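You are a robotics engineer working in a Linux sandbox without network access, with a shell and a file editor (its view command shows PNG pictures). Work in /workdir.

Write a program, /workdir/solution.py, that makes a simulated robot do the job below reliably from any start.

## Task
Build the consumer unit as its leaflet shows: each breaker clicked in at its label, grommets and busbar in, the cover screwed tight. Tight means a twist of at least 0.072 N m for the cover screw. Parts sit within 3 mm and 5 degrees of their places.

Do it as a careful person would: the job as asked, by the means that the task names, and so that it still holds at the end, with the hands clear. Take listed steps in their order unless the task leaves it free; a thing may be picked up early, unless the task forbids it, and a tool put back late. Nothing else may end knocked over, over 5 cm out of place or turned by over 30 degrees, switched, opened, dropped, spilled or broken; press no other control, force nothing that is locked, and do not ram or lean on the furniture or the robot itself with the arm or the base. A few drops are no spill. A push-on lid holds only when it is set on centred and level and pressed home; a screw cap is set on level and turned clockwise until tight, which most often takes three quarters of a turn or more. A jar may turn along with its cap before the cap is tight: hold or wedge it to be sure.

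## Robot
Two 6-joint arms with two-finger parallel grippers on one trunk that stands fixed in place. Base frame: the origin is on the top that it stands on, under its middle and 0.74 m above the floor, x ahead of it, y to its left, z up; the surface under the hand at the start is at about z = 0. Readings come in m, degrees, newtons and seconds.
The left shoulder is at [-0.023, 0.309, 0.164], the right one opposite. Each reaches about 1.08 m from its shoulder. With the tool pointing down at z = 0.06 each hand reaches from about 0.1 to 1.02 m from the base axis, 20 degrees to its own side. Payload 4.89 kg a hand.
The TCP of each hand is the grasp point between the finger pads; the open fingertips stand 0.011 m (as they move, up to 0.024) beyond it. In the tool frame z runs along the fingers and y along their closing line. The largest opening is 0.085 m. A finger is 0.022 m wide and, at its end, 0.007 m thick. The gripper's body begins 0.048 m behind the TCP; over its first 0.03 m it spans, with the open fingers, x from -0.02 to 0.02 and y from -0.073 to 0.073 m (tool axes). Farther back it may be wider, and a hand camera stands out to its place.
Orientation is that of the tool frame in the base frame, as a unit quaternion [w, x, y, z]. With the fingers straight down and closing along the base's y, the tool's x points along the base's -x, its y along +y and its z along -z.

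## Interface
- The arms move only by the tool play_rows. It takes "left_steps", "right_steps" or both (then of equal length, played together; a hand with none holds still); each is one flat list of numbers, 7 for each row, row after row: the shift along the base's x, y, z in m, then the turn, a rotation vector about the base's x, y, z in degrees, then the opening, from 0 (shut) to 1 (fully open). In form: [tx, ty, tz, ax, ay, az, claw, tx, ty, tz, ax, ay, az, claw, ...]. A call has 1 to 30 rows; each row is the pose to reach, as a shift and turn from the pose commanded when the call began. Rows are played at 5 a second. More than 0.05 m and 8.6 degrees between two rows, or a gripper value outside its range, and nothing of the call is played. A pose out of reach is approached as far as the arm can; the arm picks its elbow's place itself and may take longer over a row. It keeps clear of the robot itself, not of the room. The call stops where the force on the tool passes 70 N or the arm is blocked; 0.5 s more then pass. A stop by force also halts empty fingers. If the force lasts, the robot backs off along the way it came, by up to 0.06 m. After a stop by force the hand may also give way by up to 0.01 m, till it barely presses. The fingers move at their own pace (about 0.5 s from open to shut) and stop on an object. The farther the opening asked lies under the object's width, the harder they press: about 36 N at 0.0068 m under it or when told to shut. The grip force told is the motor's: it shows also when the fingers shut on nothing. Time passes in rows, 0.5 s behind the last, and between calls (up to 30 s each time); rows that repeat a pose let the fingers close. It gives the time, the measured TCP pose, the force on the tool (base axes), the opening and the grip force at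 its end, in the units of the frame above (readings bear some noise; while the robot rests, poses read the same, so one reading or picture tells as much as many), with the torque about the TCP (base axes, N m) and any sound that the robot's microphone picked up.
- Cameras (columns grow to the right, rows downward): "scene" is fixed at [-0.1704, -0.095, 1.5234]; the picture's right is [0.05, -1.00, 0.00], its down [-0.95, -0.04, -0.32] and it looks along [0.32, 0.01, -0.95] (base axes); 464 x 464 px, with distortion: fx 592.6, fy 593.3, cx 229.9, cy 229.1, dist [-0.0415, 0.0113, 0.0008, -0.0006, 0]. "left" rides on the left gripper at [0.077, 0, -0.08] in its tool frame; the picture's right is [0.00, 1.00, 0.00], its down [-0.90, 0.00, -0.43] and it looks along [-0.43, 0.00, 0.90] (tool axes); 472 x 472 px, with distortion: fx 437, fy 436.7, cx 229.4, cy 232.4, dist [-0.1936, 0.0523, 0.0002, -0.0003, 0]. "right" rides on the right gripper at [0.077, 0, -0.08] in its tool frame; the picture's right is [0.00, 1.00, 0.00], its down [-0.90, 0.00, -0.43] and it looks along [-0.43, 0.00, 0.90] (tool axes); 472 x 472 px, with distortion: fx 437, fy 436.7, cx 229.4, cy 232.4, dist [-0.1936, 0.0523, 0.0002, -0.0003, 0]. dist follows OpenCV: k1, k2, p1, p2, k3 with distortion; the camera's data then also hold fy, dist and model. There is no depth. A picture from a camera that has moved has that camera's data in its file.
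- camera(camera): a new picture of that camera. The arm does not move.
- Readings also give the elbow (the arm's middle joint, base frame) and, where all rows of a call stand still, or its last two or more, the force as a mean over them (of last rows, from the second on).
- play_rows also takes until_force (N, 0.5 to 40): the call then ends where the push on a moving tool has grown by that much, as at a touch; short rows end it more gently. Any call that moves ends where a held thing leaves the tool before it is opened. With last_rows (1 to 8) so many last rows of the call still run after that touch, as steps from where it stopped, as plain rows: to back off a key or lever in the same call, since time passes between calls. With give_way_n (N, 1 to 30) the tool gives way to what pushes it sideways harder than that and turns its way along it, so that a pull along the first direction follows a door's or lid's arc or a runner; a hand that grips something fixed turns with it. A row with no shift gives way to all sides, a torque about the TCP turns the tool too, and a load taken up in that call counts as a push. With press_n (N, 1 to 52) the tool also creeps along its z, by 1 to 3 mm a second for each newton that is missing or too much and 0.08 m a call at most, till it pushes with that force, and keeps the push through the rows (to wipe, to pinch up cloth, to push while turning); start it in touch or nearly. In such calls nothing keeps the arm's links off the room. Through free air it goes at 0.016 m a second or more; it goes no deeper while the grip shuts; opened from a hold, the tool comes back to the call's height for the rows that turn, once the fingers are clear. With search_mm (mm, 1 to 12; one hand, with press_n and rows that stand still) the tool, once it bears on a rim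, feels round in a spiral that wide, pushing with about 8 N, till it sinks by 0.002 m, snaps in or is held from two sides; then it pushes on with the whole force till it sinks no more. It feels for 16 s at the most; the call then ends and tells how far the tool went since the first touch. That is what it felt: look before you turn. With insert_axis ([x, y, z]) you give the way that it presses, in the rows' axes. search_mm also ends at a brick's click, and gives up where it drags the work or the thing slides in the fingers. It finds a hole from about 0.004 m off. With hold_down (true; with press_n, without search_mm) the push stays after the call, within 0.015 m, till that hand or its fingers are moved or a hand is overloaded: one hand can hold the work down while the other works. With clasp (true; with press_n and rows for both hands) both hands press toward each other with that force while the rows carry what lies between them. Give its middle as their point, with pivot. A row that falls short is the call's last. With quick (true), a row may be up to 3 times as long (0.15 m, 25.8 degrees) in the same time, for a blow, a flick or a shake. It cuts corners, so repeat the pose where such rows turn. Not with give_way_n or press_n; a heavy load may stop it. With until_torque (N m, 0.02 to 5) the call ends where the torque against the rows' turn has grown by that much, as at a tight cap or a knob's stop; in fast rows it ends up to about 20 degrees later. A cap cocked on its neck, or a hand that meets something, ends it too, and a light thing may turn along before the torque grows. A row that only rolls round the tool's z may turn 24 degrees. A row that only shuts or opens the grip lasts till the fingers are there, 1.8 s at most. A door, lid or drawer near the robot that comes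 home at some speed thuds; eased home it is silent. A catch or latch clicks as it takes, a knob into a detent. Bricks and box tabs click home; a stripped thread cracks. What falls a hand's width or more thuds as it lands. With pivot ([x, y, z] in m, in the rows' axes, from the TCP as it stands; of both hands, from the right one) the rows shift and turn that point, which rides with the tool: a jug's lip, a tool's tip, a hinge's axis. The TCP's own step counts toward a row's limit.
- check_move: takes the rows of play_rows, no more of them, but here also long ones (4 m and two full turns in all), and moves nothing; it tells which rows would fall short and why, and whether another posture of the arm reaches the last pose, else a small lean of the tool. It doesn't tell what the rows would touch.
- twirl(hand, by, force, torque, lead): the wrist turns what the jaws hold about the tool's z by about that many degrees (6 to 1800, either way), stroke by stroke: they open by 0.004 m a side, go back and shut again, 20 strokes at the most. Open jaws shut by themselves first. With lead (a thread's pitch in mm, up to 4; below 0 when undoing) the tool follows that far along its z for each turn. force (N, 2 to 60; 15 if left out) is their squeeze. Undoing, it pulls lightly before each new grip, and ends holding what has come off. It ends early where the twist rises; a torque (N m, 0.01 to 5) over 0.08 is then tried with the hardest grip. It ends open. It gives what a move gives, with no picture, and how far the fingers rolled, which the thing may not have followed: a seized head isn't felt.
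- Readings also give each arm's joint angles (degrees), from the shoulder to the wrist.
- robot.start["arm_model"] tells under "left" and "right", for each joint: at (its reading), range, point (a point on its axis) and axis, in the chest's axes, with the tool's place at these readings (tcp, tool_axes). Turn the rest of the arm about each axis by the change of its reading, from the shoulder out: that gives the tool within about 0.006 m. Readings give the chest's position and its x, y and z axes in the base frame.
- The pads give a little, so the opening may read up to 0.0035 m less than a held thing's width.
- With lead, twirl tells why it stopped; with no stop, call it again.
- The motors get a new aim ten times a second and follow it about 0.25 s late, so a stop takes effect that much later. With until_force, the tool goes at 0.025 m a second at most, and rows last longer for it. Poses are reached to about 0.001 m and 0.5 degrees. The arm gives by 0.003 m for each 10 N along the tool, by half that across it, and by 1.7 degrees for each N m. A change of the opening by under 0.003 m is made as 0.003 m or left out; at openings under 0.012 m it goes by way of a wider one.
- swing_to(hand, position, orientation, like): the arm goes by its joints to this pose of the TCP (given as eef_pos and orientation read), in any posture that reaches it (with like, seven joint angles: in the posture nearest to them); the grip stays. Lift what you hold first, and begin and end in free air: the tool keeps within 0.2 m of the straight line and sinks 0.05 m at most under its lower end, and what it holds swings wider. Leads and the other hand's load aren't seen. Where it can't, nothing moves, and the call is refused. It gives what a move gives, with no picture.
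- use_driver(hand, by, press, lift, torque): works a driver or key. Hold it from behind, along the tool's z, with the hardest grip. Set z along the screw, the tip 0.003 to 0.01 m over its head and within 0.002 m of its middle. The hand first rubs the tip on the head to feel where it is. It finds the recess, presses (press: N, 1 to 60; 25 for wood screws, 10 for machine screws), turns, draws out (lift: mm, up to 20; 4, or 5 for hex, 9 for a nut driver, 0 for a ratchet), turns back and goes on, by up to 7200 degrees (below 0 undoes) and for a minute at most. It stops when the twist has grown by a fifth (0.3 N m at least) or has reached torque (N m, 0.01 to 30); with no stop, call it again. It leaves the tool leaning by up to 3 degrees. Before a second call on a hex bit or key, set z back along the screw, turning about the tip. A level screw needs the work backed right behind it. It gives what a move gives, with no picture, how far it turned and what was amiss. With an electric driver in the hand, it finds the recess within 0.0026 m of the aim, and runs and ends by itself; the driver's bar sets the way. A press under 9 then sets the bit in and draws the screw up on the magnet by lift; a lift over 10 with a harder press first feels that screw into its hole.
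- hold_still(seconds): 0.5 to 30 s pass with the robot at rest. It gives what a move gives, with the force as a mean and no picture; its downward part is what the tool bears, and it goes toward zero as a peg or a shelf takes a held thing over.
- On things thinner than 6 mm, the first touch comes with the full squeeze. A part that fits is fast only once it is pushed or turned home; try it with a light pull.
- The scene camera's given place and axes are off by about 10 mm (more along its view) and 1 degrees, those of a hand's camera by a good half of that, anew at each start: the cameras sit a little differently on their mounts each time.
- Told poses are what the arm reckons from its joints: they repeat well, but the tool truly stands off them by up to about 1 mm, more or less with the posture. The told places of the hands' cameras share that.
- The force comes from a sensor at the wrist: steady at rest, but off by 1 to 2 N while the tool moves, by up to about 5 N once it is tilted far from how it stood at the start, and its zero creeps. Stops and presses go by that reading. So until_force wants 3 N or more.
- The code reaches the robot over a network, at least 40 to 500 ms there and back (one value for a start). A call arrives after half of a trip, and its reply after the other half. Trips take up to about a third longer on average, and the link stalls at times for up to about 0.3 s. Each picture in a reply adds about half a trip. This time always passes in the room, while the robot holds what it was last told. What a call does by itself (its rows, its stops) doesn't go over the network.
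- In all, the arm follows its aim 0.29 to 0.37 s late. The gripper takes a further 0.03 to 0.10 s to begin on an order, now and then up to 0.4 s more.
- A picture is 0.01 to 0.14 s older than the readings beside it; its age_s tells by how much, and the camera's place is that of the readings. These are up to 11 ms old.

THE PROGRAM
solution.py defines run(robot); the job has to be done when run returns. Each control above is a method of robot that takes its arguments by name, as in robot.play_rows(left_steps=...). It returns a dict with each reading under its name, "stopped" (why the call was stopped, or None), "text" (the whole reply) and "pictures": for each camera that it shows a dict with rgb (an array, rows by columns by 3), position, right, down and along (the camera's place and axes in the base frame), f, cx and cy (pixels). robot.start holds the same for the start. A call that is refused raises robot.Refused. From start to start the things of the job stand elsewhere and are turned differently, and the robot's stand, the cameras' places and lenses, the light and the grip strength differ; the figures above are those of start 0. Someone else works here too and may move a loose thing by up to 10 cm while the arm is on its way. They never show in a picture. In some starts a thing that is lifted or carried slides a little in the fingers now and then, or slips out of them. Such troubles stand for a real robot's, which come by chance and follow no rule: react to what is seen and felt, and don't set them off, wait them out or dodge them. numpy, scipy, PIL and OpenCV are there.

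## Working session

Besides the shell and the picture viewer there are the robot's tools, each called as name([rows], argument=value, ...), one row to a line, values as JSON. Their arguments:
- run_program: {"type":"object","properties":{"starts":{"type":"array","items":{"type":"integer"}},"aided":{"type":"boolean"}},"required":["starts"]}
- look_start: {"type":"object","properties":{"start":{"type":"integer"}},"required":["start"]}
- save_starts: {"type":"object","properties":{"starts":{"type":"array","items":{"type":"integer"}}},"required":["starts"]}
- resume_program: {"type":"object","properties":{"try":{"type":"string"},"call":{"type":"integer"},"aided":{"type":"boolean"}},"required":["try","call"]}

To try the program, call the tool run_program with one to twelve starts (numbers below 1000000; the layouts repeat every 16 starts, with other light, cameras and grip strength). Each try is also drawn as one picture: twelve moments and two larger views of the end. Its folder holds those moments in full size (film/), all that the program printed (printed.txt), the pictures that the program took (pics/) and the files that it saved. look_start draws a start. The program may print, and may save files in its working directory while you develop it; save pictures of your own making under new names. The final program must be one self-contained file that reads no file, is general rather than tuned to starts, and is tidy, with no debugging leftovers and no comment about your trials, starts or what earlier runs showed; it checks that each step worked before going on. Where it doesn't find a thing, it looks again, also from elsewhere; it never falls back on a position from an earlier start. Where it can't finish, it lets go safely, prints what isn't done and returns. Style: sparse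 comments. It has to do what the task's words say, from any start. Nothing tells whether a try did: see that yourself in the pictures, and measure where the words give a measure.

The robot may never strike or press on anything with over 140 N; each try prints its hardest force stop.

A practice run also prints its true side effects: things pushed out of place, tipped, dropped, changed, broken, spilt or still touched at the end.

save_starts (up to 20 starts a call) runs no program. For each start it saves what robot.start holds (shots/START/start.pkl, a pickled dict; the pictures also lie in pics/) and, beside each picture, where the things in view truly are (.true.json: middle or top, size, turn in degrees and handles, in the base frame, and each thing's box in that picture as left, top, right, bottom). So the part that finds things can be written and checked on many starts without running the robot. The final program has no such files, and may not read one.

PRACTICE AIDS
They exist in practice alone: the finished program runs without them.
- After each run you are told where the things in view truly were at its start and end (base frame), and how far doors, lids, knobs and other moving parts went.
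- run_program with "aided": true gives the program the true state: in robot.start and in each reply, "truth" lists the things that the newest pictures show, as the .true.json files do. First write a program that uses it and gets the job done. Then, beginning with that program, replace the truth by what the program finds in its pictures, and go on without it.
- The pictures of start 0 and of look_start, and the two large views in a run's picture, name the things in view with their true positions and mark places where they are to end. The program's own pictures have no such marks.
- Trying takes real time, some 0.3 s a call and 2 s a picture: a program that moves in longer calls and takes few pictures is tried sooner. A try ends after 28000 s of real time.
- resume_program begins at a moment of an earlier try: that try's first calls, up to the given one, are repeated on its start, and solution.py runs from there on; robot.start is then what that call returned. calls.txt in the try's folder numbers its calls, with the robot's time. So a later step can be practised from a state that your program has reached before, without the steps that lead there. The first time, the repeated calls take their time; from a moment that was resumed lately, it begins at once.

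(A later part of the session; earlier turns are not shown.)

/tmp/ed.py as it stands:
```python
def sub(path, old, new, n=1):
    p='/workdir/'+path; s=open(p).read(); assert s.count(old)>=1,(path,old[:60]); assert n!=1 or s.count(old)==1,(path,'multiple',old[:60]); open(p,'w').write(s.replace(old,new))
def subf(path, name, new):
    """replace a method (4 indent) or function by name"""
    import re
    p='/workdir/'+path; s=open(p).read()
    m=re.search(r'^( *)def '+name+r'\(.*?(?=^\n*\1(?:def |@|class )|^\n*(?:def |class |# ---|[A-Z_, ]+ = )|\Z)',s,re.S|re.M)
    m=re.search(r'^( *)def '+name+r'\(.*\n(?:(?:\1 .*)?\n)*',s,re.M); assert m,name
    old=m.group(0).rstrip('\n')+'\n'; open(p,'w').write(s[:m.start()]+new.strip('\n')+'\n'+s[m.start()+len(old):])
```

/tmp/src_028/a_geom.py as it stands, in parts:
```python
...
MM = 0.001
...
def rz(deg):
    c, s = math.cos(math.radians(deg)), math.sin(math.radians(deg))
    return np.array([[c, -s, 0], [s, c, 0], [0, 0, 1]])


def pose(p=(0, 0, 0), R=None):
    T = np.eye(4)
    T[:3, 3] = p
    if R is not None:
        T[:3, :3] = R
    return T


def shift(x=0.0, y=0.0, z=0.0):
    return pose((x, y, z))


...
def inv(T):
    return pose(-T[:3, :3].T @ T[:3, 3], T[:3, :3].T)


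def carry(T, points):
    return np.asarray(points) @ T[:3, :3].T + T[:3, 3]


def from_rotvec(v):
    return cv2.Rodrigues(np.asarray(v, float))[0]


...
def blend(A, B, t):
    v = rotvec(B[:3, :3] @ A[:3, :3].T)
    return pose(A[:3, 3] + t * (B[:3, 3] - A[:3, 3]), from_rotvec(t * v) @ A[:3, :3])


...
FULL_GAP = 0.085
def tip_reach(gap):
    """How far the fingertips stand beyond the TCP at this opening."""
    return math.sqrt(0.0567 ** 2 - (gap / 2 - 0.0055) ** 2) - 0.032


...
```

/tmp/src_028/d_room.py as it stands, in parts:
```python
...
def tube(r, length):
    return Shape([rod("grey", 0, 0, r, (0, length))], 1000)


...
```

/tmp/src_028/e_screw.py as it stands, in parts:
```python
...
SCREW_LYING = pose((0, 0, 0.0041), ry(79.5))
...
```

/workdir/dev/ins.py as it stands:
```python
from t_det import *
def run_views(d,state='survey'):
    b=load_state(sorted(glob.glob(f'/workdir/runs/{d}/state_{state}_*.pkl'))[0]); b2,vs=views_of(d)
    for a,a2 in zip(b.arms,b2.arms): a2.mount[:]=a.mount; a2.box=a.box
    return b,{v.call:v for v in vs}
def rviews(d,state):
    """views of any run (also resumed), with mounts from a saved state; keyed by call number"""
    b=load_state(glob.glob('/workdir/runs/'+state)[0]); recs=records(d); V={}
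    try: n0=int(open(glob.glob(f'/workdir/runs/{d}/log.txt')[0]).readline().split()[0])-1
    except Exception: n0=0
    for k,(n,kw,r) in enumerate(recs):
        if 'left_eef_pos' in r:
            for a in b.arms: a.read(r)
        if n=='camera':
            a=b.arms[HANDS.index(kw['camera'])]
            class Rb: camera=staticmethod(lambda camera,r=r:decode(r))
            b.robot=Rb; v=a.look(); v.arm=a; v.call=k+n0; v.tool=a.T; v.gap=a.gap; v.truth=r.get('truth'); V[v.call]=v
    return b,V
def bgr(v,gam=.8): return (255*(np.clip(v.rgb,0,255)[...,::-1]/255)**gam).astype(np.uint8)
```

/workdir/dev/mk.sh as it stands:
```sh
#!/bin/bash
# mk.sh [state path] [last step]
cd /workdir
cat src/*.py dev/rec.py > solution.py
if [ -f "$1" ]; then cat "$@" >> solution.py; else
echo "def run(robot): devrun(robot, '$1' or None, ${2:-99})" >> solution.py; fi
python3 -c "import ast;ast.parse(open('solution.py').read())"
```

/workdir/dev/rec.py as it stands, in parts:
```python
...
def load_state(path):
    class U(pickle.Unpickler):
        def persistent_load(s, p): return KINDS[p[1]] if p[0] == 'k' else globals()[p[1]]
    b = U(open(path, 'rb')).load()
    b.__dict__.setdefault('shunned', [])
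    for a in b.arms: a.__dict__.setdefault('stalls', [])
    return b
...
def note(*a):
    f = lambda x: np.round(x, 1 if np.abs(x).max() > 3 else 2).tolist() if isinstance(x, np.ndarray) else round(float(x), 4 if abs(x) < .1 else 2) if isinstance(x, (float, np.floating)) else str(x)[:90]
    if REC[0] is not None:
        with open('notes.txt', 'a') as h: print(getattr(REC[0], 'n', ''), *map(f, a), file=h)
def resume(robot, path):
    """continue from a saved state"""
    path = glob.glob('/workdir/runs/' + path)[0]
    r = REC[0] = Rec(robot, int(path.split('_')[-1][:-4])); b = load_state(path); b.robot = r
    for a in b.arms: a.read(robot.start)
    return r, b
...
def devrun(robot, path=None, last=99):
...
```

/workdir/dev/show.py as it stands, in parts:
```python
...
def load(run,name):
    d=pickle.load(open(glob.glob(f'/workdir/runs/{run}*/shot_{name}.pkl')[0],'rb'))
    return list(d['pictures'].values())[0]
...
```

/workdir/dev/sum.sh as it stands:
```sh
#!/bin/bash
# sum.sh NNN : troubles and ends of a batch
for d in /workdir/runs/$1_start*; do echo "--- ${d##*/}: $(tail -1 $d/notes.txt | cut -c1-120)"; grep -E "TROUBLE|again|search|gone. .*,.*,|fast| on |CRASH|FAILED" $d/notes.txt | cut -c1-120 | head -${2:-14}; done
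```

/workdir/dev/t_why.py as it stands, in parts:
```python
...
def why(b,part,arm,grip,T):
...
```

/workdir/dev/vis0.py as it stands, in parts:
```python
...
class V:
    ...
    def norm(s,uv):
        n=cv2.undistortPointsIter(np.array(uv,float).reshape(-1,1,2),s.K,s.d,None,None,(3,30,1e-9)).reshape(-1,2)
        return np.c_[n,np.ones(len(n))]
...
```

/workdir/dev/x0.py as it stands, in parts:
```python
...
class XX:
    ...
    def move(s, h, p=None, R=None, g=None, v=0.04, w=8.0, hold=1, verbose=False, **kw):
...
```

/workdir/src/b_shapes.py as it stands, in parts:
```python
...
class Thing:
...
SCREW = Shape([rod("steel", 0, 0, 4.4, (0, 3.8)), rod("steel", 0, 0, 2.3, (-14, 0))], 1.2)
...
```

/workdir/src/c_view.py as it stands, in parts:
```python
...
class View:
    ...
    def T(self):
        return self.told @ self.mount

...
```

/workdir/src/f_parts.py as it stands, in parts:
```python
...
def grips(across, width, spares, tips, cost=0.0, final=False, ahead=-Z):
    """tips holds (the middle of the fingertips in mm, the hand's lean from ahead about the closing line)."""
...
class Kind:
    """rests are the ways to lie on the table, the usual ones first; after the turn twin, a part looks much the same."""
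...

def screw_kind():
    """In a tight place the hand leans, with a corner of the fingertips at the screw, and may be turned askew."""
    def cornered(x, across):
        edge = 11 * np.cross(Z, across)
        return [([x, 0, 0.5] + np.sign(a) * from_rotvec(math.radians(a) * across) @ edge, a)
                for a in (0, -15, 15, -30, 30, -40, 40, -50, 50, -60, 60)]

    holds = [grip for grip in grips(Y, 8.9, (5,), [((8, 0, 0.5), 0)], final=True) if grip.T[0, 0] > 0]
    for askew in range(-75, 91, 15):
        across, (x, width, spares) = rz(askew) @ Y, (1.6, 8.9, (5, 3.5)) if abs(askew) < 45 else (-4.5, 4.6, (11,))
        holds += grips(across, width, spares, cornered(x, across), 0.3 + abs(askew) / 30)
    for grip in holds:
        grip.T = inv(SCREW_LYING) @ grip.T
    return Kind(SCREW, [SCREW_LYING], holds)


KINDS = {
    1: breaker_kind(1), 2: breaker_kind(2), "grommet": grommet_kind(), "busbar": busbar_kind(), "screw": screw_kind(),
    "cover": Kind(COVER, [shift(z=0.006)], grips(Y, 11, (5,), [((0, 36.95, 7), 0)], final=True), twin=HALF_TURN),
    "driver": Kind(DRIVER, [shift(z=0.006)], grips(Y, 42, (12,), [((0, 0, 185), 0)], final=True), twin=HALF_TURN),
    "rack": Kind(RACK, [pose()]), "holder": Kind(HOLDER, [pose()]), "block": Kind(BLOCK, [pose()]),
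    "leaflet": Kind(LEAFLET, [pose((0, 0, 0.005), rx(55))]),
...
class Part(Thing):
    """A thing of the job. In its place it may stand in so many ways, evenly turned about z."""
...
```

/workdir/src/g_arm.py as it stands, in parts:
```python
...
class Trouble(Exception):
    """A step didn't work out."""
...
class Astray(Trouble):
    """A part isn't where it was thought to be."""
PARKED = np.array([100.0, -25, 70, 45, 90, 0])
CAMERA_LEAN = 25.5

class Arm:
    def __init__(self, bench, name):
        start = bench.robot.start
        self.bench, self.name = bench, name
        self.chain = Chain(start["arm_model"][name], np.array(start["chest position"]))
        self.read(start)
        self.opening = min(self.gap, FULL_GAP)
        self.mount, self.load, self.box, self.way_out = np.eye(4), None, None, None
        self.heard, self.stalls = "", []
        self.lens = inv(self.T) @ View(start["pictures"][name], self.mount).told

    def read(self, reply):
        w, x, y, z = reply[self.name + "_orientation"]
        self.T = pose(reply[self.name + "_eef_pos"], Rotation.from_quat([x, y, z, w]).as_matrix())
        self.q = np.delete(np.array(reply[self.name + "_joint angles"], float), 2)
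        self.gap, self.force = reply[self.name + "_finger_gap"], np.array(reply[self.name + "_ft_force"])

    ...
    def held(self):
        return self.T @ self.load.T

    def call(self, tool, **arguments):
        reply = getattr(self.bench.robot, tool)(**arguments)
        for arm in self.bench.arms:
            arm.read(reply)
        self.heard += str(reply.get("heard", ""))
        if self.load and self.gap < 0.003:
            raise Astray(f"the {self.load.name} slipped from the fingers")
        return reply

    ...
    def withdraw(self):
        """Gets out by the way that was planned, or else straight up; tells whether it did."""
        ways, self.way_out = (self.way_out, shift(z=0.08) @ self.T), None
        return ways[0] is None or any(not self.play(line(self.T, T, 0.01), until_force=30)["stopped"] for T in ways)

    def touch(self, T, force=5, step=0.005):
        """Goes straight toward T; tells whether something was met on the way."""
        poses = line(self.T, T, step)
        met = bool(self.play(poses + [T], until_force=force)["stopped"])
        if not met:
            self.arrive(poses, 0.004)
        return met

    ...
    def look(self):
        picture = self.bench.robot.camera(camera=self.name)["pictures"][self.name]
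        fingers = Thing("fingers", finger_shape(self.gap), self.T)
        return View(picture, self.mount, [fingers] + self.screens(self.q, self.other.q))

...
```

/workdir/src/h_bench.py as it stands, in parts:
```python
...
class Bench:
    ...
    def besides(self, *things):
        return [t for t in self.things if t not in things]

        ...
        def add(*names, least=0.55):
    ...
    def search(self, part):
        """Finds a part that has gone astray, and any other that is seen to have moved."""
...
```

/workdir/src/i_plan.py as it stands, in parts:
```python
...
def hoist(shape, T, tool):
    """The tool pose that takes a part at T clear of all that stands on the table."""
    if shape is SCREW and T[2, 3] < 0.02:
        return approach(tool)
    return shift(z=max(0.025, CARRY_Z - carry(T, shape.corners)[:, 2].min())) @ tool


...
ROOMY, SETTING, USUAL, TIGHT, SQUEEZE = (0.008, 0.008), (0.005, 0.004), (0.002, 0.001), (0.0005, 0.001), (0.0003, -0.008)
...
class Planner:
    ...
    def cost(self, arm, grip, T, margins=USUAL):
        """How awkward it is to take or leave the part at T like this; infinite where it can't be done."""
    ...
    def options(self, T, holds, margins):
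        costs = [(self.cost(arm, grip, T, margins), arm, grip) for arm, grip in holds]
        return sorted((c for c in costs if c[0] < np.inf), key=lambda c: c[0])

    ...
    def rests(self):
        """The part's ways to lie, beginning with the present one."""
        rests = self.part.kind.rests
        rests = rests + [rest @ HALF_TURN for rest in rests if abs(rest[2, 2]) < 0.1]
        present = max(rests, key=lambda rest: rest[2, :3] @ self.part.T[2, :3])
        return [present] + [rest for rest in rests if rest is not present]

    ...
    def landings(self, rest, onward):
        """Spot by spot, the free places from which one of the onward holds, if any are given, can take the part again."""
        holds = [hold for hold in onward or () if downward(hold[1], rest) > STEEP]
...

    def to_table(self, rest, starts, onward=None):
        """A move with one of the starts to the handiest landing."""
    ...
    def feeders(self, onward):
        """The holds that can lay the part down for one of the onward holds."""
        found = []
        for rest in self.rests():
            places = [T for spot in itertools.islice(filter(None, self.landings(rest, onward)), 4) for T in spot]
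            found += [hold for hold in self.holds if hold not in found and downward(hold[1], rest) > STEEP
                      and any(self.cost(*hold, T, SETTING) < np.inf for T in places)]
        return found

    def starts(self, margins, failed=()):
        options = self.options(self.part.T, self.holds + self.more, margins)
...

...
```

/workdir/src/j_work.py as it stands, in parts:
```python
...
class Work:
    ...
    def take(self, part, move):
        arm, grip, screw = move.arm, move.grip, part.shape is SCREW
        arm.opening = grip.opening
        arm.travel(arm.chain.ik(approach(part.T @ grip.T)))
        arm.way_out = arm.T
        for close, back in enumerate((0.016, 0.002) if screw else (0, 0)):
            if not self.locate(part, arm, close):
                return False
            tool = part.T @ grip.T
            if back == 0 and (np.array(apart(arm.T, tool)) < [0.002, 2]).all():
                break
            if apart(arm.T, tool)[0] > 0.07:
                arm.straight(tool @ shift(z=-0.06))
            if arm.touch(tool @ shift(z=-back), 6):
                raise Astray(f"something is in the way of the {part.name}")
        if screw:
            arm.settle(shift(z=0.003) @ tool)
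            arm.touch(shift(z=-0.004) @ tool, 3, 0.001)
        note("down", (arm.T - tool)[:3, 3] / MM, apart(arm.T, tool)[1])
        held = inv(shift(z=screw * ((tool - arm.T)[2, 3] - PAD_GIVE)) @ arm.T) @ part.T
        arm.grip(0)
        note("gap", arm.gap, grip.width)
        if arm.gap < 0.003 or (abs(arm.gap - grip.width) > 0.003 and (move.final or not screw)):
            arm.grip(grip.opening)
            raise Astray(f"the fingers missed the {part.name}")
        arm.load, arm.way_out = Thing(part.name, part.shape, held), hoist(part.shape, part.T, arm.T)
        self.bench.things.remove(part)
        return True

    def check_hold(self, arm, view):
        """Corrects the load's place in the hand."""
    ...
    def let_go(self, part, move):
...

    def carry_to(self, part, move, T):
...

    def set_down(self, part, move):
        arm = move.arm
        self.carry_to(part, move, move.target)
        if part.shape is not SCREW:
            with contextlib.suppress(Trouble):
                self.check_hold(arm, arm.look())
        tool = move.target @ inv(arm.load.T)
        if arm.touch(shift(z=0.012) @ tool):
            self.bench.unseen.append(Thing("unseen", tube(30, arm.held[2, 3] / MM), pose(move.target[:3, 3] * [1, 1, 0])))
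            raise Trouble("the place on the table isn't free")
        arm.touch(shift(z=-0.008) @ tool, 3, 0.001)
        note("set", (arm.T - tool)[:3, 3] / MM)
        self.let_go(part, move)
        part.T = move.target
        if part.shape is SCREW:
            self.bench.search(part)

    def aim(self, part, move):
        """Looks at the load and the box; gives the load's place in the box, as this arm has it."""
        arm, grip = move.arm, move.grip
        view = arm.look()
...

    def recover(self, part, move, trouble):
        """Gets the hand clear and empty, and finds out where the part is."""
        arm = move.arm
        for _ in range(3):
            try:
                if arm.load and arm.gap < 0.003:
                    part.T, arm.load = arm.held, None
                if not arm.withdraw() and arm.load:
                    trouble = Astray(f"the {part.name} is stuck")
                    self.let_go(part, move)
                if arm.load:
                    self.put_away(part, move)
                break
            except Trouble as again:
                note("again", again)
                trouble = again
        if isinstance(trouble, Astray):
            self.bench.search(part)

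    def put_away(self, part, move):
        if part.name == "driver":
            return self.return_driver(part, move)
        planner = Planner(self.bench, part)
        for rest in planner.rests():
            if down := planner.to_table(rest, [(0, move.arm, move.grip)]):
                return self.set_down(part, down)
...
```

```bash
cd /workdir/dev; export OMP_NUM_THREADS=1 OPENBLAS_NUM_THREADS=1; python3 - <<'E'
exec(open('/tmp/ed.py').read())
sub('src/i_plan.py','places = [T for spot in itertools.islice(filter(None, self.landings(rest, onward)), 4) for T in spot]','places = [T for spot in self.landings(rest, onward) for T in spot]')
E
time python3 t_plan.py 7 0; cat > t_sc.py <<'E'
from t_why import *
import collections
for run,st,xy in (('030_start30','14',(0.06,0.03)),('030_start41','14',(0.057,0.339))):
    b=load_state(glob.glob(f'/workdir/runs/{run}/state_{st}*')[0])
    p=Part('screw',24); b.things.append(p)
    for yaw in (-139,-90,0,45):
        p.T=pose((*xy,0),rz(yaw))@pose(-carry(SCREW_LYING,SCREW.centre)*[1,1,0])@SCREW_LYING
        for a in b.arms:
            c=collections.Counter(why(b,p,a,g,p.T) for g in p.kind.grips)
            print(run,yaw,a.name,sum(c.values()),[(k,v) for k,v in c.most_common() if k and k[:2]!='ik' and k not in('table','sing','jump')][:0], {k:sum(v for kk,v in c.items() if kk and kk.startswith(k)) for k in ('ik','table','sing','jump')}, sorted([k for k in c if k and k[:2]!='ik' and k not in('table','sing','jump')],key=lambda k:-int(k.split('rob')[1].split()[0]) if 'rob' in k else -99)[:6])
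E
python3 t_sc.py
```

```text
7 grom:r grom:l grom:l main:r90:l45:r eart:l60:r oven:r hob :r sock:r fan :l ligh:r blan:r busb:lx cove:l driver:r 12 11 39 s
0 grom:l grom:l grom:l main:r90:r60:r eart:r60:r oven:r25:r hob :r sock:r fan :r ligh:r blan:l busb:lx20(2.6) cove:l driver:r 12 11 20 s
030_start30 -139 left 375 [] {'ik': 60, 'table': 34, 'sing': 0, 'jump': 3} ['unsee-15 rob-14', 'unsee-14 rob-15', 'unsee-15 rob-16', 'unsee-8 rob-17 fl-3', 'unsee-8 rob-17', 'unsee-13 rob-17']
030_start30 -139 right 375 [] {'ik': 47, 'table': 34, 'sing': 1, 'jump': 7} ['unsee-15 rob-14', 'unsee-14 rob-15', 'unsee-15 rob-16', 'unsee-8 rob-17 fl-3', 'unsee-8 rob-17', 'unsee-13 rob-17']
030_start30 -90 left 375 [] {'ik': 87, 'table': 34, 'sing': 0, 'jump': 3} ['unsee-15 rob-7', 'unsee-15 rob-9', 'unsee-8 rob-10 fl-3', 'unsee-8 rob-10', 'unsee-12 rob-11', 'rack-8 rob-12 fl-3']
030_start30 -90 right 375 [] {'ik': 68, 'table': 34, 'sing': 2, 'jump': 3} ['unsee-15 rob-7', 'unsee-15 rob-9', 'unsee-8 rob-10 fl-3', 'unsee-8 rob-10', 'unsee-12 rob-11', 'rack-8 rob-12 fl-3']
030_start30 0 left 375 [] {'ik': 45, 'table': 34, 'sing': 0, 'jump': 5} ['unsee-15 rob-2', 'unsee-15 rob-3', 'unsee-8 rob-5', 'unsee-8 rob-5 fl-3', 'unsee-15 rob-6', 'unsee-8 rob-6']
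030_start30 0 right 375 [] {'ik': 32, 'table': 34, 'sing': 2, 'jump': 8} ['unsee-15 rob-2', 'unsee-15 rob-3', 'unsee-8 rob-5', 'unsee-8 rob-5 fl-3', 'unsee-15 rob-6', 'unsee-8 rob-6']
030_start30 45 left 375 [] {'ik': 57, 'table': 34, 'sing': 0, 'jump': 3} ['unsee-15 rob-1', 'unsee-15 rob-3', 'unsee-15 rob-4', 'unsee-8 rob-4', 'unsee-8 rob-4 fl-3', 'unsee-5 rob-4']
030_start30 45 right 375 [] {'ik': 54, 'table': 34, 'sing': 1, 'jump': 5} ['unsee-15 rob-1', 'unsee-15 rob-3', 'unsee-15 rob-4', 'unsee-8 rob-4', 'unsee-8 rob-4 fl-3', 'unsee-5 rob-4']
030_start41 -139 left 375 [] {'ik': 284, 'table': 34, 'sing': 0, 'jump': 0} ['foot-7 rob-5', 'foot-8 rob-6', 'foot-8 rob-6 fl-3', 'foot-11 rob-10', 'foot-11 rob-10 fl-3', 'foot-10 rob-11']
030_start41 -139 right 375 [] {'ik': 107, 'table': 34, 'sing': 5, 'jump': 0} ['box-50 rob-11 fl-0', 'foot-13 rob-19', 'cover-14 rob-19', 'cover-14 rob-19 fl-3', 'foot-12 rob-21', 'cover-49 rob-21']
030_start41 -90 left 375 [] {'ik': 280, 'table': 34, 'sing': 0, 'jump': 0} ['foot1 rob-1', 'foot-3 rob-2', 'foot-2 rob-2', 'foot-2 rob-3', 'foot-2 rob-3 fl-3', 'foot-6 rob-7']
030_start41 -90 right 375 [] {'ik': 122, 'table': 34, 'sing': 0, 'jump': 0} ['cover-49 rob-7', 'foot-5 rob-12', 'foot-8 rob-15', 'cover-13 rob-15', 'cover-13 rob-15 fl-3', 'foot-7 rob-17']
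030_start41 0 left 375 [] {'ik': 300, 'table': 34, 'sing': 0, 'jump': 0} ['foot-5 rob-4', 'foot-9 rob-6', 'foot-8 rob-7 fl-3', 'foot-8 rob-7', 'foot-12 rob-12', 'foot-12 rob-12 fl-3']
030_start41 0 right 375 [] {'ik': 93, 'table': 34, 'sing': 0, 'jump': 0} ['cover-49 rob-13', 'foot-11 rob-13', 'foot-15 rob-21', 'foot-14 rob-21', 'foot-14 rob-21 fl-3', 'box-18 rob-22 fl-9']
030_start41 45 left 375 [] {'ik': 299, 'table': 34, 'sing': 0, 'jump': 0} ['foot-5 rob-4', 'foot-9 rob-6', 'foot-8 rob-7 fl-3', 'foot-8 rob-7', 'foot-12 rob-13 fl-3', 'foot-12 rob-13']
030_start41 45 right 375 [] {'ik': 113, 'table': 34, 'sing': 0, 'jump': 0} ['foot-11 rob-14', 'cover-49 rob-14', 'foot-15 rob-21', 'foot-15 rob-21 fl-3', 'foot-12 rob-22', 'box-18 rob-22 fl-9']
real	0m59.317s
user	0m59.147s
sys	0m0.052s
```

```bash
cd /workdir; sed -n '456,469p' runs/030_start41/log.txt | cut -c1-230; cat dev/pv.py; cd dev; python3 pv.py 030_start41:458,461,473,483
```

```text
456 1160.9 play_rows right 25 {} [-0.106, -0.2489, 0.5842] [-0.4, 0.6, -0.3] 0.0848 
457 1165.0 play_rows left 16 {} [0.0744, 0.1805, 0.1302] [-0.5, -0.4, -0.3] 0.0265 
458 1165.0 camera left 0 {'camera': 'left'}    taken
459 1170.7 play_rows left 12 {'until_force': 20} [0.0583, 0.2577, 0.0634] [-0.3, -0.4, -0.2] 0.0265 
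460 1173.4 play_rows left 10 {'until_force': 6} [0.0523, 0.2915, 0.0354] [-0.4, -0.9, -0.1] 0.0265 
461 1173.4 camera left 0 {'camera': 'left'}    taken
462 1175.6 play_rows left 4 {'until_force': 6} [0.0496, 0.3032, 0.0256] [-0.5, -0.8, -0.1] 0.0265 
463 1177.3 play_rows left 5 {} [0.0494, 0.3035, 0.0276] [0.0, -0.3, 0.2] 0.0265 
464 1179.0 play_rows left 5 {} [0.0493, 0.3038, 0.0279] [0.1, -0.4, -0.1] 0.0265 
465 1181.1 play_rows left 9 {'until_force': 3} [0.0495, 0.3037, 0.0237] [0.1, -1.0, 1.1] 0.0265 stopped in row 7 (left hand): the force on the tool changed by as much as was asked; the commanded pose now lies on the row's line, as
466 1182.6 play_rows left 3 {} [0.0495, 0.3037, 0.0237] [0.3, -0.6, 0.5] 0.0 
467 1184.1 play_rows left 3 {} [0.0495, 0.3037, 0.0237] [-0.5, -0.8, 0.5] 0.0267 
468 1191.5 play_rows left 17 {'until_force': 30} [0.0742, 0.1805, 0.1305] [-0.2, -0.2, -0.2] 0.0267 
469 1195.6 play_rows left 16 {} [-0.1061, 0.2489, 0.5837] [-0.1, 0.4, 0.2] 0.0267 
# pv.py run:call,call ... : raw pictures
from ins import *
ims=[]
for a in sys.argv[1:]:
    d,cs=a.split(':'); recs=records(d)
    try: n0=int(open(f'/workdir/runs/{d}/log.txt').readline().split()[0])-1
    except Exception: n0=0
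    for c in map(int,cs.split(',')):
        n,kw,r=recs[c-n0]; p=list(decode(r)['pictures'].values())[0]; im=cv2.resize((255*(np.asarray(p['rgb'])[...,::-1]/255)**.8).astype(np.uint8),(400,400),interpolation=cv2.INTER_AREA)
        cv2.putText(im,f'{d[4:]} {c}',(5,20),0,.6,(0,255,255),2); ims.append(im)
while len(ims)>4 and len(ims)%4: ims.append(0*ims[0])
cv2.imwrite('/workdir/v/a.png',np.vstack([np.hstack(ims[i:i+4]) for i in range(0,len(ims),4)]))
```

View /workdir/v/a.png

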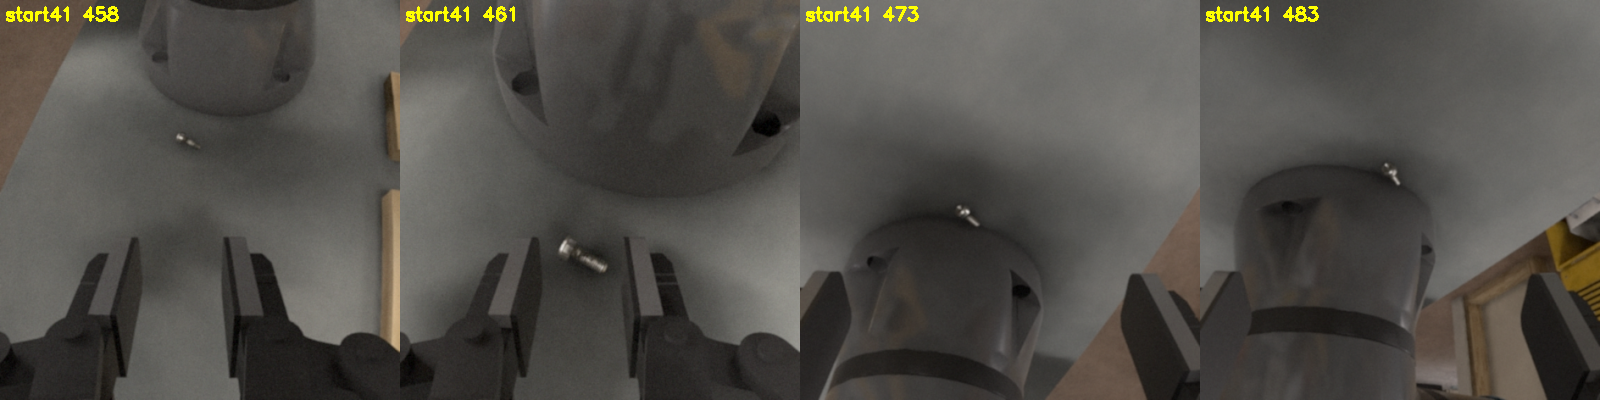

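```bash
cd /workdir; for d in runs/02[3-9]_start* runs/030_start*; do [ -f $d/notes.txt ] && grep -A12 -E "TROUBLE (the .* has moved|something is in)" $d/notes.txt | grep -E "TROUBLE (the .* has moved|something)|search [0-9]+ \[\]" | cut -c1-75 | tr '\n' '|' | sed "s#^#${d##*/} #; s/TROUBLE //g; s/search//g" | sed 's/$/\n/' ; done | cut -c1-260; cd dev; cat > t_map.py <<'E'
from t_why import *
b=load_state(glob.glob('/workdir/runs/030_start41/state_14*')[0])
b.things=[t for t in b.things if t.name not in('rack','holder','foreign')]
p=Part('screw',24); b.things.append(p)
G=p.kind.grips; good=[g for g in G if g.width>.008]
def test(xy,yaw,gs):
    p.T=pose((*xy,0),rz(yaw))@pose(-carry(SCREW_LYING,SCREW.centre)*[1,1,0])@SCREW_LYING
    P=Planner(b,p); return any(P.cost(a,g,p.T,SQUEEZE)<np.inf for a in b.arms for g in gs)
c,R,angs={'foot':((.06,.42),76,(-135,-90,-45,0,45)),'mast':((0,0),48,(0,30,60,90))}[sys.argv[1]]
for ang in angs:
    print(sys.argv[1],ang,' '.join(f'{d}:'+''.join('#' if test(np.array(c)+(R+d)*MM*rz(ang)[:2,0],ang+y,good) else '.' for y in range(0,180,30)) for d in (12,20,30,40,50,65)),flush=True)
E
export OMP_NUM_THREADS=1 OPENBLAS_NUM_THREADS=1; python3 t_map.py foot > o1 & python3 t_map.py mast > o2; wait; cat o1 o2
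```

```text
023_start10 471 the screw has moved|
023_start2 256 the hob breaker has moved|263  3 [] [0.34, -0.18, 0.01] [1.0, 0.0, 0.01]|265 the hob breaker has moved|308  14 [] [0.34, -0.18, 0.01] [1.0, -0.0, 0.01]|312 the hob breaker has moved|355  14 [] [0.34, -0.18, 0.01] [1.0, -0.0, 0.02]|359 the hob br
023_start3 112 the main switch has moved|124 something is in the way of the main switch|131  3 [] [0.26, -0.35, 0.02] [1.0, 0.0, -0.0]|135 something is in the way of the main switch|142  3 [] [0.26, -0.35, 0.02] [1.0, 0.0, -0.0]|146 something is in the way of 
023_start4 397 the screw has moved|408  3 [] [0.18, 0.43, 0.0] [-0.98, 0.0, 0.18]|
023_start6 126 the main switch has moved|133  3 [] [0.51, -0.41, 0.02] [1.0, 0.0, -0.01]|138 the main switch has moved|145  3 [] [0.51, -0.41, 0.02] [1.0, 0.0, -0.01]|150 the main switch has moved|157  3 [] [0.51, -0.41, 0.02] [1.0, 0.0, -0.01]|162 the main sw
023_start9 146 the earth leakage breaker has moved|153  3 [] [0.16, -0.14, 0.02] [1.0, 0.0, -0.0]|157 something is in the way of the earth leakage breaker|164  3 [] [0.09, -0.17, 0.02] [1.0, 0.0, -0.0]|
028_start11 320 something is in the way of the cover|327  3 [] [0.44, 0.32, 0.02] [-0.0, 0.0, 1.0]|
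028_start2 336 the screw has moved|351  3 [] [0.15, 0.34, 0.0] [-0.98, 0.0, 0.18]|
028_start3 136 the main switch has moved|143  3 [] [0.17, -0.34, 0.02] [-1.0, -0.0, -0.01]|163 the main switch has moved|170  3 [] [0.12, -0.26, 0.02] [1.0, -0.0, -0.0]|226 the earth leakage breaker has moved|233  3 [] [0.07, -0.13, 0.02] [1.0, 0.0, -0.01]|
029_start40 138 the earth leakage breaker has moved|145  3 [] [0.21, -0.17, 0.02] [1.0, 0.0, -0.0]|
030_start18 325 the screw has moved|341  3 [] [0.19, 0.4, 0.0] [-0.98, 0.0, 0.18]|
030_start25 160 something is in the way of the earth leakage breaker|167  3 [] [0.16, -0.14, 0.02] [1.0, 0.0, -0.0]|323 something is in the way of the busbar|330  3 [] [0.12, -0.08, 0.0] [-0.0, 1.0, -0.0]|
030_start27 155 the earth leakage breaker has moved|162  3 [] [0.09, -0.17, 0.02] [1.0, -0.01, -0.0]|
030_start30 196 the earth leakage breaker has moved|481 the screw has moved|496  3 [] [0.05, 0.09, 0.0] [-0.98, 0.0, 0.18]|
030_start41 222 the oven breaker has moved|229  3 [] [0.14, -0.23, 0.04] [-0.0, -0.0, 1.0]|438 the screw has moved|455  3 [] [0.05, 0.31, 0.0] [-0.98, 0.0, 0.18]|
foot -135 12:##.... 20:##...# 30:###### 40:###### 50:###### 65:######
foot -90 12:##.... 20:###..# 30:####.# 40:###### 50:###### 65:######
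foot -45 12:##.... 20:###..# 30:###### 40:###### 50:###### 65:######
foot 0 12:##.... 20:##...# 30:###### 40:###### 50:###### 65:######
foot 45 12:##.... 20:##...# 30:###.## 40:###### 50:###### 65:######
mast 0 12:...... 20:##.... 30:###### 40:###### 50:###### 65:######
mast 30 12:#..... 20:##.... 30:###..# 40:###### 50:###### 65:######
mast 60 12:...... 20:##.... 30:###### 40:###### 50:###### 65:######
mast 90 12:...... 20:##.... 30:#####. 40:###### 50:###### 65:######
```

```bash
cd /workdir; python3 - <<'E'
exec(open('/tmp/ed.py').read())
sub('src/g_arm.py','''        if self.load and self.gap < 0.003:
            raise Astray(f"the {self.load.name} slipped from the fingers")''','''        if self.load and self.gap < max(self.hold - 0.005, EMPTY):
            raise Astray(f"the {self.load.name} slipped")''')
sub('src/g_arm.py','self.heard, self.stalls = "", []','self.hold, self.heard, self.stalls = 0.0, "", []')
sub('src/g_arm.py','CAMERA_LEAN = 25.5','CAMERA_LEAN, EMPTY = 25.5, 0.003')
sub('src/j_work.py','if arm.gap < 0.003 or (abs','if arm.gap < EMPTY or (abs')
sub('src/j_work.py','arm.load, arm.way_out = Thing(part.name, part.shape, held), hoist(part.shape, part.T, arm.T)','arm.load, arm.hold, arm.way_out = Thing(part.name, part.shape, held), arm.gap, hoist(part.shape, part.T, arm.T)')
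subf('src/j_work.py','set_down','''
    def set_down(self, part, move):
        arm, sure = move.arm, False
        self.carry_to(part, move, move.target)
        if part.shape is not SCREW:
            with contextlib.suppress(Trouble):
                self.check_hold(arm, arm.look())
                sure = True
        tool = move.target @ inv(arm.load.T)
        if not arm.touch(shift(z=0.012) @ tool):
            arm.touch(shift(z=-0.04) @ tool, 3, 0.001)
        elif sure or part.shape is SCREW:
            self.bench.unseen.append(Thing("unseen", tube(30, arm.held[2, 3] / MM), pose(move.target[:3, 3] * [1, 1, 0])))
            raise Trouble("the place on the table isn't free")
        note("set", (arm.T - tool)[:3, 3] / MM)
        self.let_go(part, move)
        part.T = move.target
        if not sure:
            self.bench.search(part)
''')
subf('src/j_work.py','recover','''
    def recover(self, part, move, trouble):
        """Gets the hand clear and empty, and finds out where the part is."""
        arm = move.arm
        for _ in range(4):
            try:
                if arm.load and arm.gap < EMPTY:
                    part.T, arm.load = arm.held, None
                elif arm.load and arm.gap < arm.hold - 0.005:
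                    arm.hold, arm.load.T = arm.gap, shift(z=0.03) @ arm.load.T
                if not arm.withdraw() and arm.load:
                    trouble = Astray(f"the {part.name} is stuck")
                    self.let_go(part, move)
                if arm.load:
                    self.put_away(part, move)
                    return
                break
            except Trouble as again:
                note("again", again)
                trouble = again
        if arm.load:
            raise trouble
        if isinstance(trouble, Astray):
            self.bench.search(part)
''')
sub('dev/rec.py',"for a in b.arms: a.__dict__.setdefault('stalls', [])","for a in b.arms: a.__dict__.setdefault('stalls', []); a.__dict__.setdefault('hold', 0.0)")
E
cat dev/e9.py | head -40; ls runs/030_start{18,23,25,27}/state_13*
```

```text
def run(robot):
    r, b = resume(robot, '014_start12/state_held_349.pkl'); fixup(b); w = Work(b)
    move, p = b.move, b.part; arm, grip = move.arm, move.grip
    goal = arm.box @ move.target @ grip.T
    c = np.array([0.4, 1.2]); head = None
    for e in [(1.2, 0), (-1.2, 0), (0, 1.2), (0, -1.2), (1, 1), (-1, -1), (1.6, 0), (0, 1.7), (0, -1.7), (-2, 0), (0, 2.3), (0, -2.3)]:
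        d = c + e
        at = lambda z, d=d: shift(d[0] * MM, d[1] * MM, (z + 7) * MM) @ goal
        arm.play([shift(0.003, 0.003) @ at(8), at(8), at(5), at(5)]); F0 = arm.force
        reply = arm.play(line(arm.T, at(-9), 0.001), until_force=3)
        z = (arm.T - at(0))[2, 3] / MM
        note('probe', e, bool(reply['stopped']), (arm.T - at(0, c))[:3, 3] / MM, arm.force - F0)
        if z > 0.8: 
            arm.play(line(arm.T, at(8), 0.004)); continue
        arm.grip(grip.opening); arm.play([arm.T] * 3); arm.look()
        t = true_of(r, 'cover screw', goal[:3, 3]); note('   ', np.array(t['centre']) / MM, t['tilt'], t['foot_top_z'])
        if t['foot_top_z'][0] > 0.078 or t['tilt'] > 3: break
        arm.play([shift(0.003, 0.003, 0.002) @ at(-7.4, c), at(-7.4, c), at(-7.4, c)]); arm.grip(0); note('   regrip', (arm.T - at(0, c))[:3, 3] / MM, arm.gap)
        arm.play(line(arm.T, at(8, c), 0.003))
    arm.load = None
    arm.straight(approach(arm.T)); arm.look()
    p.T = b.box.T @ move.target; b.things.append(p); save_state(b, 'screw')
runs/030_start18/state_13_314.pkl
runs/030_start23/state_13_331.pkl
runs/030_start25/state_13_376.pkl
runs/030_start27/state_13_357.pkl
```

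```bash
cd /workdir; python3 - <<'E'
exec(open('/tmp/ed.py').read())
sub('src/j_work.py','        self.bench.things.remove(part)\n','        self.bench.things = self.bench.besides(part)\n')
E
cat > dev/e10.py <<'E'
def run(robot):
    paths = ['030_start18/state_13*', '030_start23/state_13*', '030_start25/state_13*', '030_start27/state_13*']
    def off(p):
        b = load_state(glob.glob('/workdir/runs/' + p)[0])
        return sum(np.linalg.norm(a.T[:3, 3] - robot.start[a.name + '_eef_pos']) for a in b.arms)
    path = min(paths, key=off); k0 = paths.index(path)
    r, b = resume(robot, path); w = Work(b)
    p = Part('screw', 24); b.search(p)
    def mk(askew, x, width, spare, a):
        across = rz(askew) @ Y; edge = 11 * np.cross(Z, across)
        gs = grips(across, width, (spare,), [([x, 0, 0.5] + np.sign(a) * from_rotvec(math.radians(a) * across) @ edge, a)])
        for g in gs: g.T = inv(SCREW_LYING) @ g.T
        return gs
    trials = [[(90, -5, 17.8, 6, 50), (75, -5, 17.8, 6, 50), (75, -5, 17.8, 6, -50), (90, -5, 17.8, 6, -60), (75, -5, 17.8, 6, 60), (75, -5, 17.8, 6, -60), (60, -5, 17.8, 6, 50), (60, -5, 17.8, 6, -50)],
              [(30, 1.6, 8.9, 5, 50), (30, 1.6, 8.9, 5, -50), (45, 1.6, 8.9, 9, 50), (45, 1.6, 8.9, 9, -50), (60, 1.6, 8.9, 12, 50), (60, 1.6, 8.9, 12, -50), (30, 1.6, 8.9, 5, 60), (30, 1.6, 8.9, 5, -60)]][k0 % 2]
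    for t in trials:
        try:
            gs = mk(*t); holds = list(itertools.product(b.arms, gs))
            P = Planner(b, p); st = P.options(p.T, holds, USUAL)
            if not st:
                m = P.to_table(P.rests()[0], P.starts(USUAL), holds)
                if not m: note('RESULT', t, 'no plan'); continue
                while not w.take(p, m): pass
                w.set_down(p, m)
                P = Planner(b, p); st = P.options(p.T, holds, USUAL)
                if not st: note('RESULT', t, 'no plan 2'); continue
            m = P.to_table(P.rests()[0], st); before = p.middle
            try:
                while not w.take(p, m): pass
                g = m.arm.gap; w.set_down(p, m)
                note('RESULT', t, 'ok gap', g, (p.middle - carry(m.target, SCREW.centre)) / MM)
            except Trouble as e:
                w.recover(p, m, e); note('RESULT', t, e, (p.middle - before) / MM)
        except Trouble as e: note('RESULT', t, 'BAD', e)
E
dev/mk.sh dev/e10.py
```

```text
(no output)
```

resume_program(try="030_start18", call=314, aided=true)

```text
start 18: the program ran to its end; ended at 1397 s after 240 calls; force stops 0; side effects: none; picture: runs/031_start18/film.png
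truly, at the start (base frame, m): comb busbar middle [0.132, 0.036, 0.014], turned 50.0 degrees; cable grommet middle [0.149, 0.242, 0.015], turned -23.0 degrees; cable grommet middle [0.21, 0.16, 0.023], turned -90.0 degrees; cable grommet middle [0.21, 0.1, 0.023], turned -90.0 degrees; consumer unit cover middle [0.361, 0.274, 0.013], turned -97.0 degrees; main switch middle [0.02, -0.166, 0.018], turned 127.0 degrees; earth leakage breaker middle [0.189, -0.136, 0.018], turned 76.0 degrees; oven breaker middle [0.223, -0.306, 0.041], turned -87.0 degrees; hob breaker middle [0.383, -0.212, 0.041], turned -89.0 degrees; socket breaker middle [0.376, -0.358, 0.041], turned -86.0 degrees; fan breaker middle [0.261, -0.24, 0.041], turned -82.0 degrees; lighting breaker middle [0.381, -0.29, 0.041], turned -66.0 degrees; blanking piece middle [0.146, -0.256, 0.036], turned -80.0 degrees; consumer unit leaflet middle [0.579, 0.022, 0.133], turned -90.0 degrees; electric cross screwdriver middle [0.504, -0.285, 0.159], turned -108.0 degrees; tool block middle [0.505, -0.285, 0.035], turned -108.0 degrees
truly, at the end (base frame, m): consumer unit cover middle [0.355, -0.015, 0.09], turned -90.0 degrees; main switch middle [0.355, 0.057, 0.058], turned -90.0 degrees; earth leakage breaker middle [0.355, 0.021, 0.058], turned -90.0 degrees; oven breaker middle [0.355, -0.006, 0.058], turned -90.0 degrees; hob breaker middle [0.355, -0.024, 0.058], turned -90.0 degrees; socket breaker middle [0.355, -0.042, 0.058], turned -90.0 degrees; fan breaker middle [0.355, -0.06, 0.058], turned -90.0 degrees; lighting breaker middle [0.355, -0.078, 0.058], turned -90.0 degrees; blanking piece middle [0.355, -0.096, 0.053], turned 90.0 degrees; cover screw middle [0.382, 0.237,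 0.003], turned -168.0 degrees; cover screw middle [0.158, 0.182, 0.003], turned -68.0 degrees; air vent middle [0.387, 0.498, 0.052], turned -90.0 degrees; flow meter middle [0.325, 0.5, 0.043], turned -90.0 degrees; consumer unit leaflet middle [0.579, 0.022, 0.133], turned -90.0 degrees; flow meter middle [0.265, 0.5, 0.043], turned -90.0 degrees; air vent middle [0.387, 0.562, 0.052], turned -90.0 degrees
```

resume_program(try="030_start23", call=331, aided=true)

```text
start 23: the program ran to its end; ended at 2026 s after 332 calls; force stops 0; side effects: none; picture: runs/032_start23/film.png
truly, at the start (base frame, m): cable grommet middle [0.174, 0.071, 0.015], turned 156.0 degrees; consumer unit cover middle [0.37, 0.322, 0.013], turned 15.0 degrees; main switch middle [0.443, -0.439, 0.018], turned 93.0 degrees; earth leakage breaker middle [0.192, -0.18, 0.018], turned -128.0 degrees; oven breaker middle [0.281, -0.316, 0.041], turned -68.0 degrees; hob breaker middle [0.351, -0.183, 0.041], turned -98.0 degrees; socket breaker middle [0.337, -0.416, 0.041], turned -97.0 degrees; fan breaker middle [0.176, -0.282, 0.041], turned -100.0 degrees; lighting breaker middle [0.348, -0.244, 0.041], turned -94.0 degrees; blanking piece middle [0.306, -0.369, 0.036], turned -91.0 degrees; cover screw middle [0.203, 0.388, 0.004], turned 22.0 degrees; electric cross screwdriver middle [0.482, -0.281, 0.159], turned -107.0 degrees; way bar (green end pushed in: it drives in; red: o middle [0.478, -0.28, 0.108], slid to 0.005 (shut -0.005, open 0.005); electric cross screwdriver shaft middle [0.483, -0.281, 0.055], turned to 0.0 degrees (shut 0.0, open 360.0); tool block middle [0.483, -0.281, 0.035], turned -107.0 degrees; consumer unit leaflet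 middle [0.614, 0.015, 0.133], turned -90.0 degrees
truly, at the end (base frame, m): consumer unit cover middle [0.355, -0.015, 0.09], turned -90.0 degrees; main switch middle [0.355, 0.057, 0.058], turned -90.0 degrees; earth leakage breaker middle [0.355, 0.021, 0.058], turned -90.0 degrees; oven breaker middle [0.355, -0.006, 0.058], turned -90.0 degrees; hob breaker middle [0.355, -0.024, 0.058], turned -90.0 degrees; socket breaker middle [0.355, -0.042, 0.058], turned -90.0 degrees; fan breaker middle [0.355, -0.06, 0.058], turned -90.0 degrees; lighting breaker middle [0.355, -0.078, 0.058], turned -90.0 degrees; blanking piece middle [0.355, -0.096, 0.053], turned -90.0 degrees; cover screw middle [0.38, 0.287, 0.003], turned -114.0 degrees; cover screw middle [0.078, 0.263, 0.003], turned -143.0 degrees; air vent middle [0.387, 0.498, 0.052], turned -90.0 degrees; flow meter middle [0.325, 0.5, 0.043], turned -90.0 degrees; flow meter middle [0.265, 0.5, 0.043], turned -90.0 degrees; air vent middle [0.387, 0.562, 0.052], turned -90.0 degrees; flow meter middle [0.325, 0.56, 0.043], turned -90.0 degrees
truly, parts that move: way bar (green end pushed in: it drives in; red: o slides from -5 (shut) to 5 (open) mm: 5 at the start, 5 to 5 on the way, 5 at the end; electric cross screwdriver shaft turns from 0 (shut) to 360 (open) degrees: 0 at the start, 0 to 0 on the way, 0 at the end
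```

```bash
cd /workdir; grep -h RESULT runs/03[12]*/notes.txt; ls runs | tail -3
```

```text
325 RESULT (90, -5, 17.8, 6, 50) BAD the screw has moved
328 RESULT (75, -5, 17.8, 6, 50) BAD the screw has moved
346 RESULT (75, -5, 17.8, 6, -50) the screw has moved [34.8, 53.2, 0.0]
370 RESULT (90, -5, 17.8, 6, -60) no plan 2
420 RESULT (75, -5, 17.8, 6, 60) the fingers missed the screw [33.2, 87.8, 0.0]
465 RESULT (75, -5, 17.8, 6, -60) ok gap 0.0184 [-2.0, -1.0, 0.0]
509 RESULT (60, -5, 17.8, 6, 50) ok gap 0.0097 [4.2, -2.4, 0.0]
554 RESULT (60, -5, 17.8, 6, -50) ok gap 0.0097 [1.2, 5.6, 0.0]
382 RESULT (30, 1.6, 8.9, 5, 50) ok gap 0.0097 [0.2, -1.8, 0.0]
406 RESULT (30, 1.6, 8.9, 5, -50) ok gap 0.0097 [1.4, -1.4, 0.0]
448 RESULT (45, 1.6, 8.9, 9, 50) ok gap 0.004 [-11.6, -5.2, 0.0]
490 RESULT (45, 1.6, 8.9, 9, -50) ok gap 0.0097 [0.8, 4.0, 0.0]
532 RESULT (60, 1.6, 8.9, 12, 50) the screw has moved [57.0, 56.8, 0.0]
577 RESULT (60, 1.6, 8.9, 12, -50) ok gap 0.0097 [-2.0, 4.0, 0.0]
621 RESULT (30, 1.6, 8.9, 5, 60) ok gap 0.0097 [-1.2, -1.2, 0.0]
663 RESULT (30, 1.6, 8.9, 5, -60) ok gap 0.0035 [0.6, 4.6, 0.0]
030_start41
031_start18
032_start23
```

```bash
cd /workdir; python3 - <<'E'
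exec(open('/tmp/ed.py').read())
subf('src/f_parts.py','screw_kind','''
def screw_kind():
    """In a tight place the hand leans, with a corner of the fingertips at or beyond the screw, and may be turned askew."""
    def cornered(x, across, beyond):
        side = np.cross(Z, across)
        return [([x, 0, 0.5] + np.sign(a) * (11 * from_rotvec(math.radians(a) * across) @ side + beyond * side), a)
                for a in (0, -15, 15, -30, 30, -40, 40, -50, 50, -60, 60)]

    holds = [grip for grip in grips(Y, 8.9, (5,), [((8, 0, 0.5), 0)], final=True) if grip.T[0, 0] > 0]
    for askew in range(-75, 91, 15):
        across, cost = rz(askew) @ Y, 0.3 + min(abs(askew), 60) / 30
        if abs(askew) < 45:
            holds += grips(across, 8.9, (5, 3.5), cornered(1.6, across, 0), cost)
        else:
            holds += grips(across, 4.6, (11,), cornered(-4.5, across, 3), cost)
            holds += grips(across, 4.6, (11,), cornered(-4.5, across, 0), cost + 1.5)
    for grip in holds:
        grip.T = inv(SCREW_LYING) @ grip.T
    return Kind(SCREW, [SCREW_LYING], holds)
''')
E
cd dev; python3 - <<'E'
from t_why import *
for g in KINDS['screw'].grips:
    T=SCREW_LYING@g.T
    if abs(g.width-.0046)<1e-4 and abs(T[1,1])<.01 and T[0,1]>0 and abs(abs(T[1,2])-.766)<.01:
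        tip=T@shift(z=tip_reach(g.width-.002)); c=carry(tip,[(.011,0,0),(-.011,0,0)]); c=c[c[:,2].argmin()]
        print(round(g.cost,1),'dir',T[:3,2].round(2),'corner',(c/MM).round(1))
E
```

```text
2.3 dir [ 0.    0.77 -0.64] corner [-4.5  3.   0.5]
2.3 dir [-0.   -0.77 -0.64] corner [-4.5 -3.   0.5]
3.8 dir [ 0.    0.77 -0.64] corner [-4.5  0.   0.5]
3.8 dir [-0.   -0.77 -0.64] corner [-4.5  0.   0.5]
```

```bash
cd /workdir; cat > dev/chaos.py <<'E'
CH = {'at': None}
def arm_chaos(robot, chance, near=0.16):
    rng = np.random.default_rng(int(np.asarray(robot.start['pictures']['scene']['rgb'], np.int64).sum()) + SALT) if robot.start.get('pictures') else np.random.default_rng(SALT)
    orig, seat, stand = Arm.play, Work.seat, Work.stand_in_hole
    seen = set()
    def prime(part, move):
        CH['at'] = None
        key = part.name if part.name in chance else 'breaker'
        if id(part) not in seen and rng.random() < chance[key]:
            goal = (move.arm.box @ move.target)[:3, 3]
            CH['at'] = (goal, 0.01, rng.uniform(0.01, 0.08)) if rng.random() < 0.25 else (goal, rng.uniform(0.01, near), 1)
        seen.add(id(part))
    def play(self, poses, **o):
        if self.load and CH['at'] is not None:
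            goal, d, h = CH['at']
            fine = [self.T] + list(poses)
            for k, (A, B) in enumerate(zip(fine, fine[1:])):
                for t in np.linspace(0.1, 1, 10):
                    P = blend(A, B, t); v = (P @ self.load.T)[:3, 3] - goal
                    if np.hypot(v[0], v[1]) < d and v[2] < h and (P @ self.load.T)[2, 3] > 0.06 * (h == 1):
                        CH['at'] = None
                        reply = orig(self, list(poses[:k]) + [P], **o)
                        if reply['stopped']: return reply
                        load, self.load = self.load, None
                        note('DROP', load.name, (inv(self.box) @ self.T @ load.T)[:3, 3] / MM)
                        self.opening = min(self.gap + 0.008, FULL_GAP); orig(self, [self.T] * 4); self.opening = 0; self.load = load
                        return orig(self, [self.T] * 4)
        return orig(self, poses, **o)
    Arm.play = play
    def seat2(self, part, move, fitting): prime(part, move); return seat(self, part, move, fitting)
    def stand2(self, part, move): prime(part, move); return stand(self, part, move)
    Work.seat, Work.stand_in_hole = seat2, stand2
E
cat > /tmp/c1.py <<'E'
SALT = 1
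def run(robot):
    arm_chaos(robot, {'grommet': .35, 'breaker': .25, 'busbar': .6, 'cover': .5, 'screw': .5}); devrun(robot)
E
dev/mk.sh dev/chaos.py /tmp/c1.py; sed -i 's/TROUBLE|again/DROP|TROUBLE|again/' dev/sum.sh
```

```text
(no output)
```

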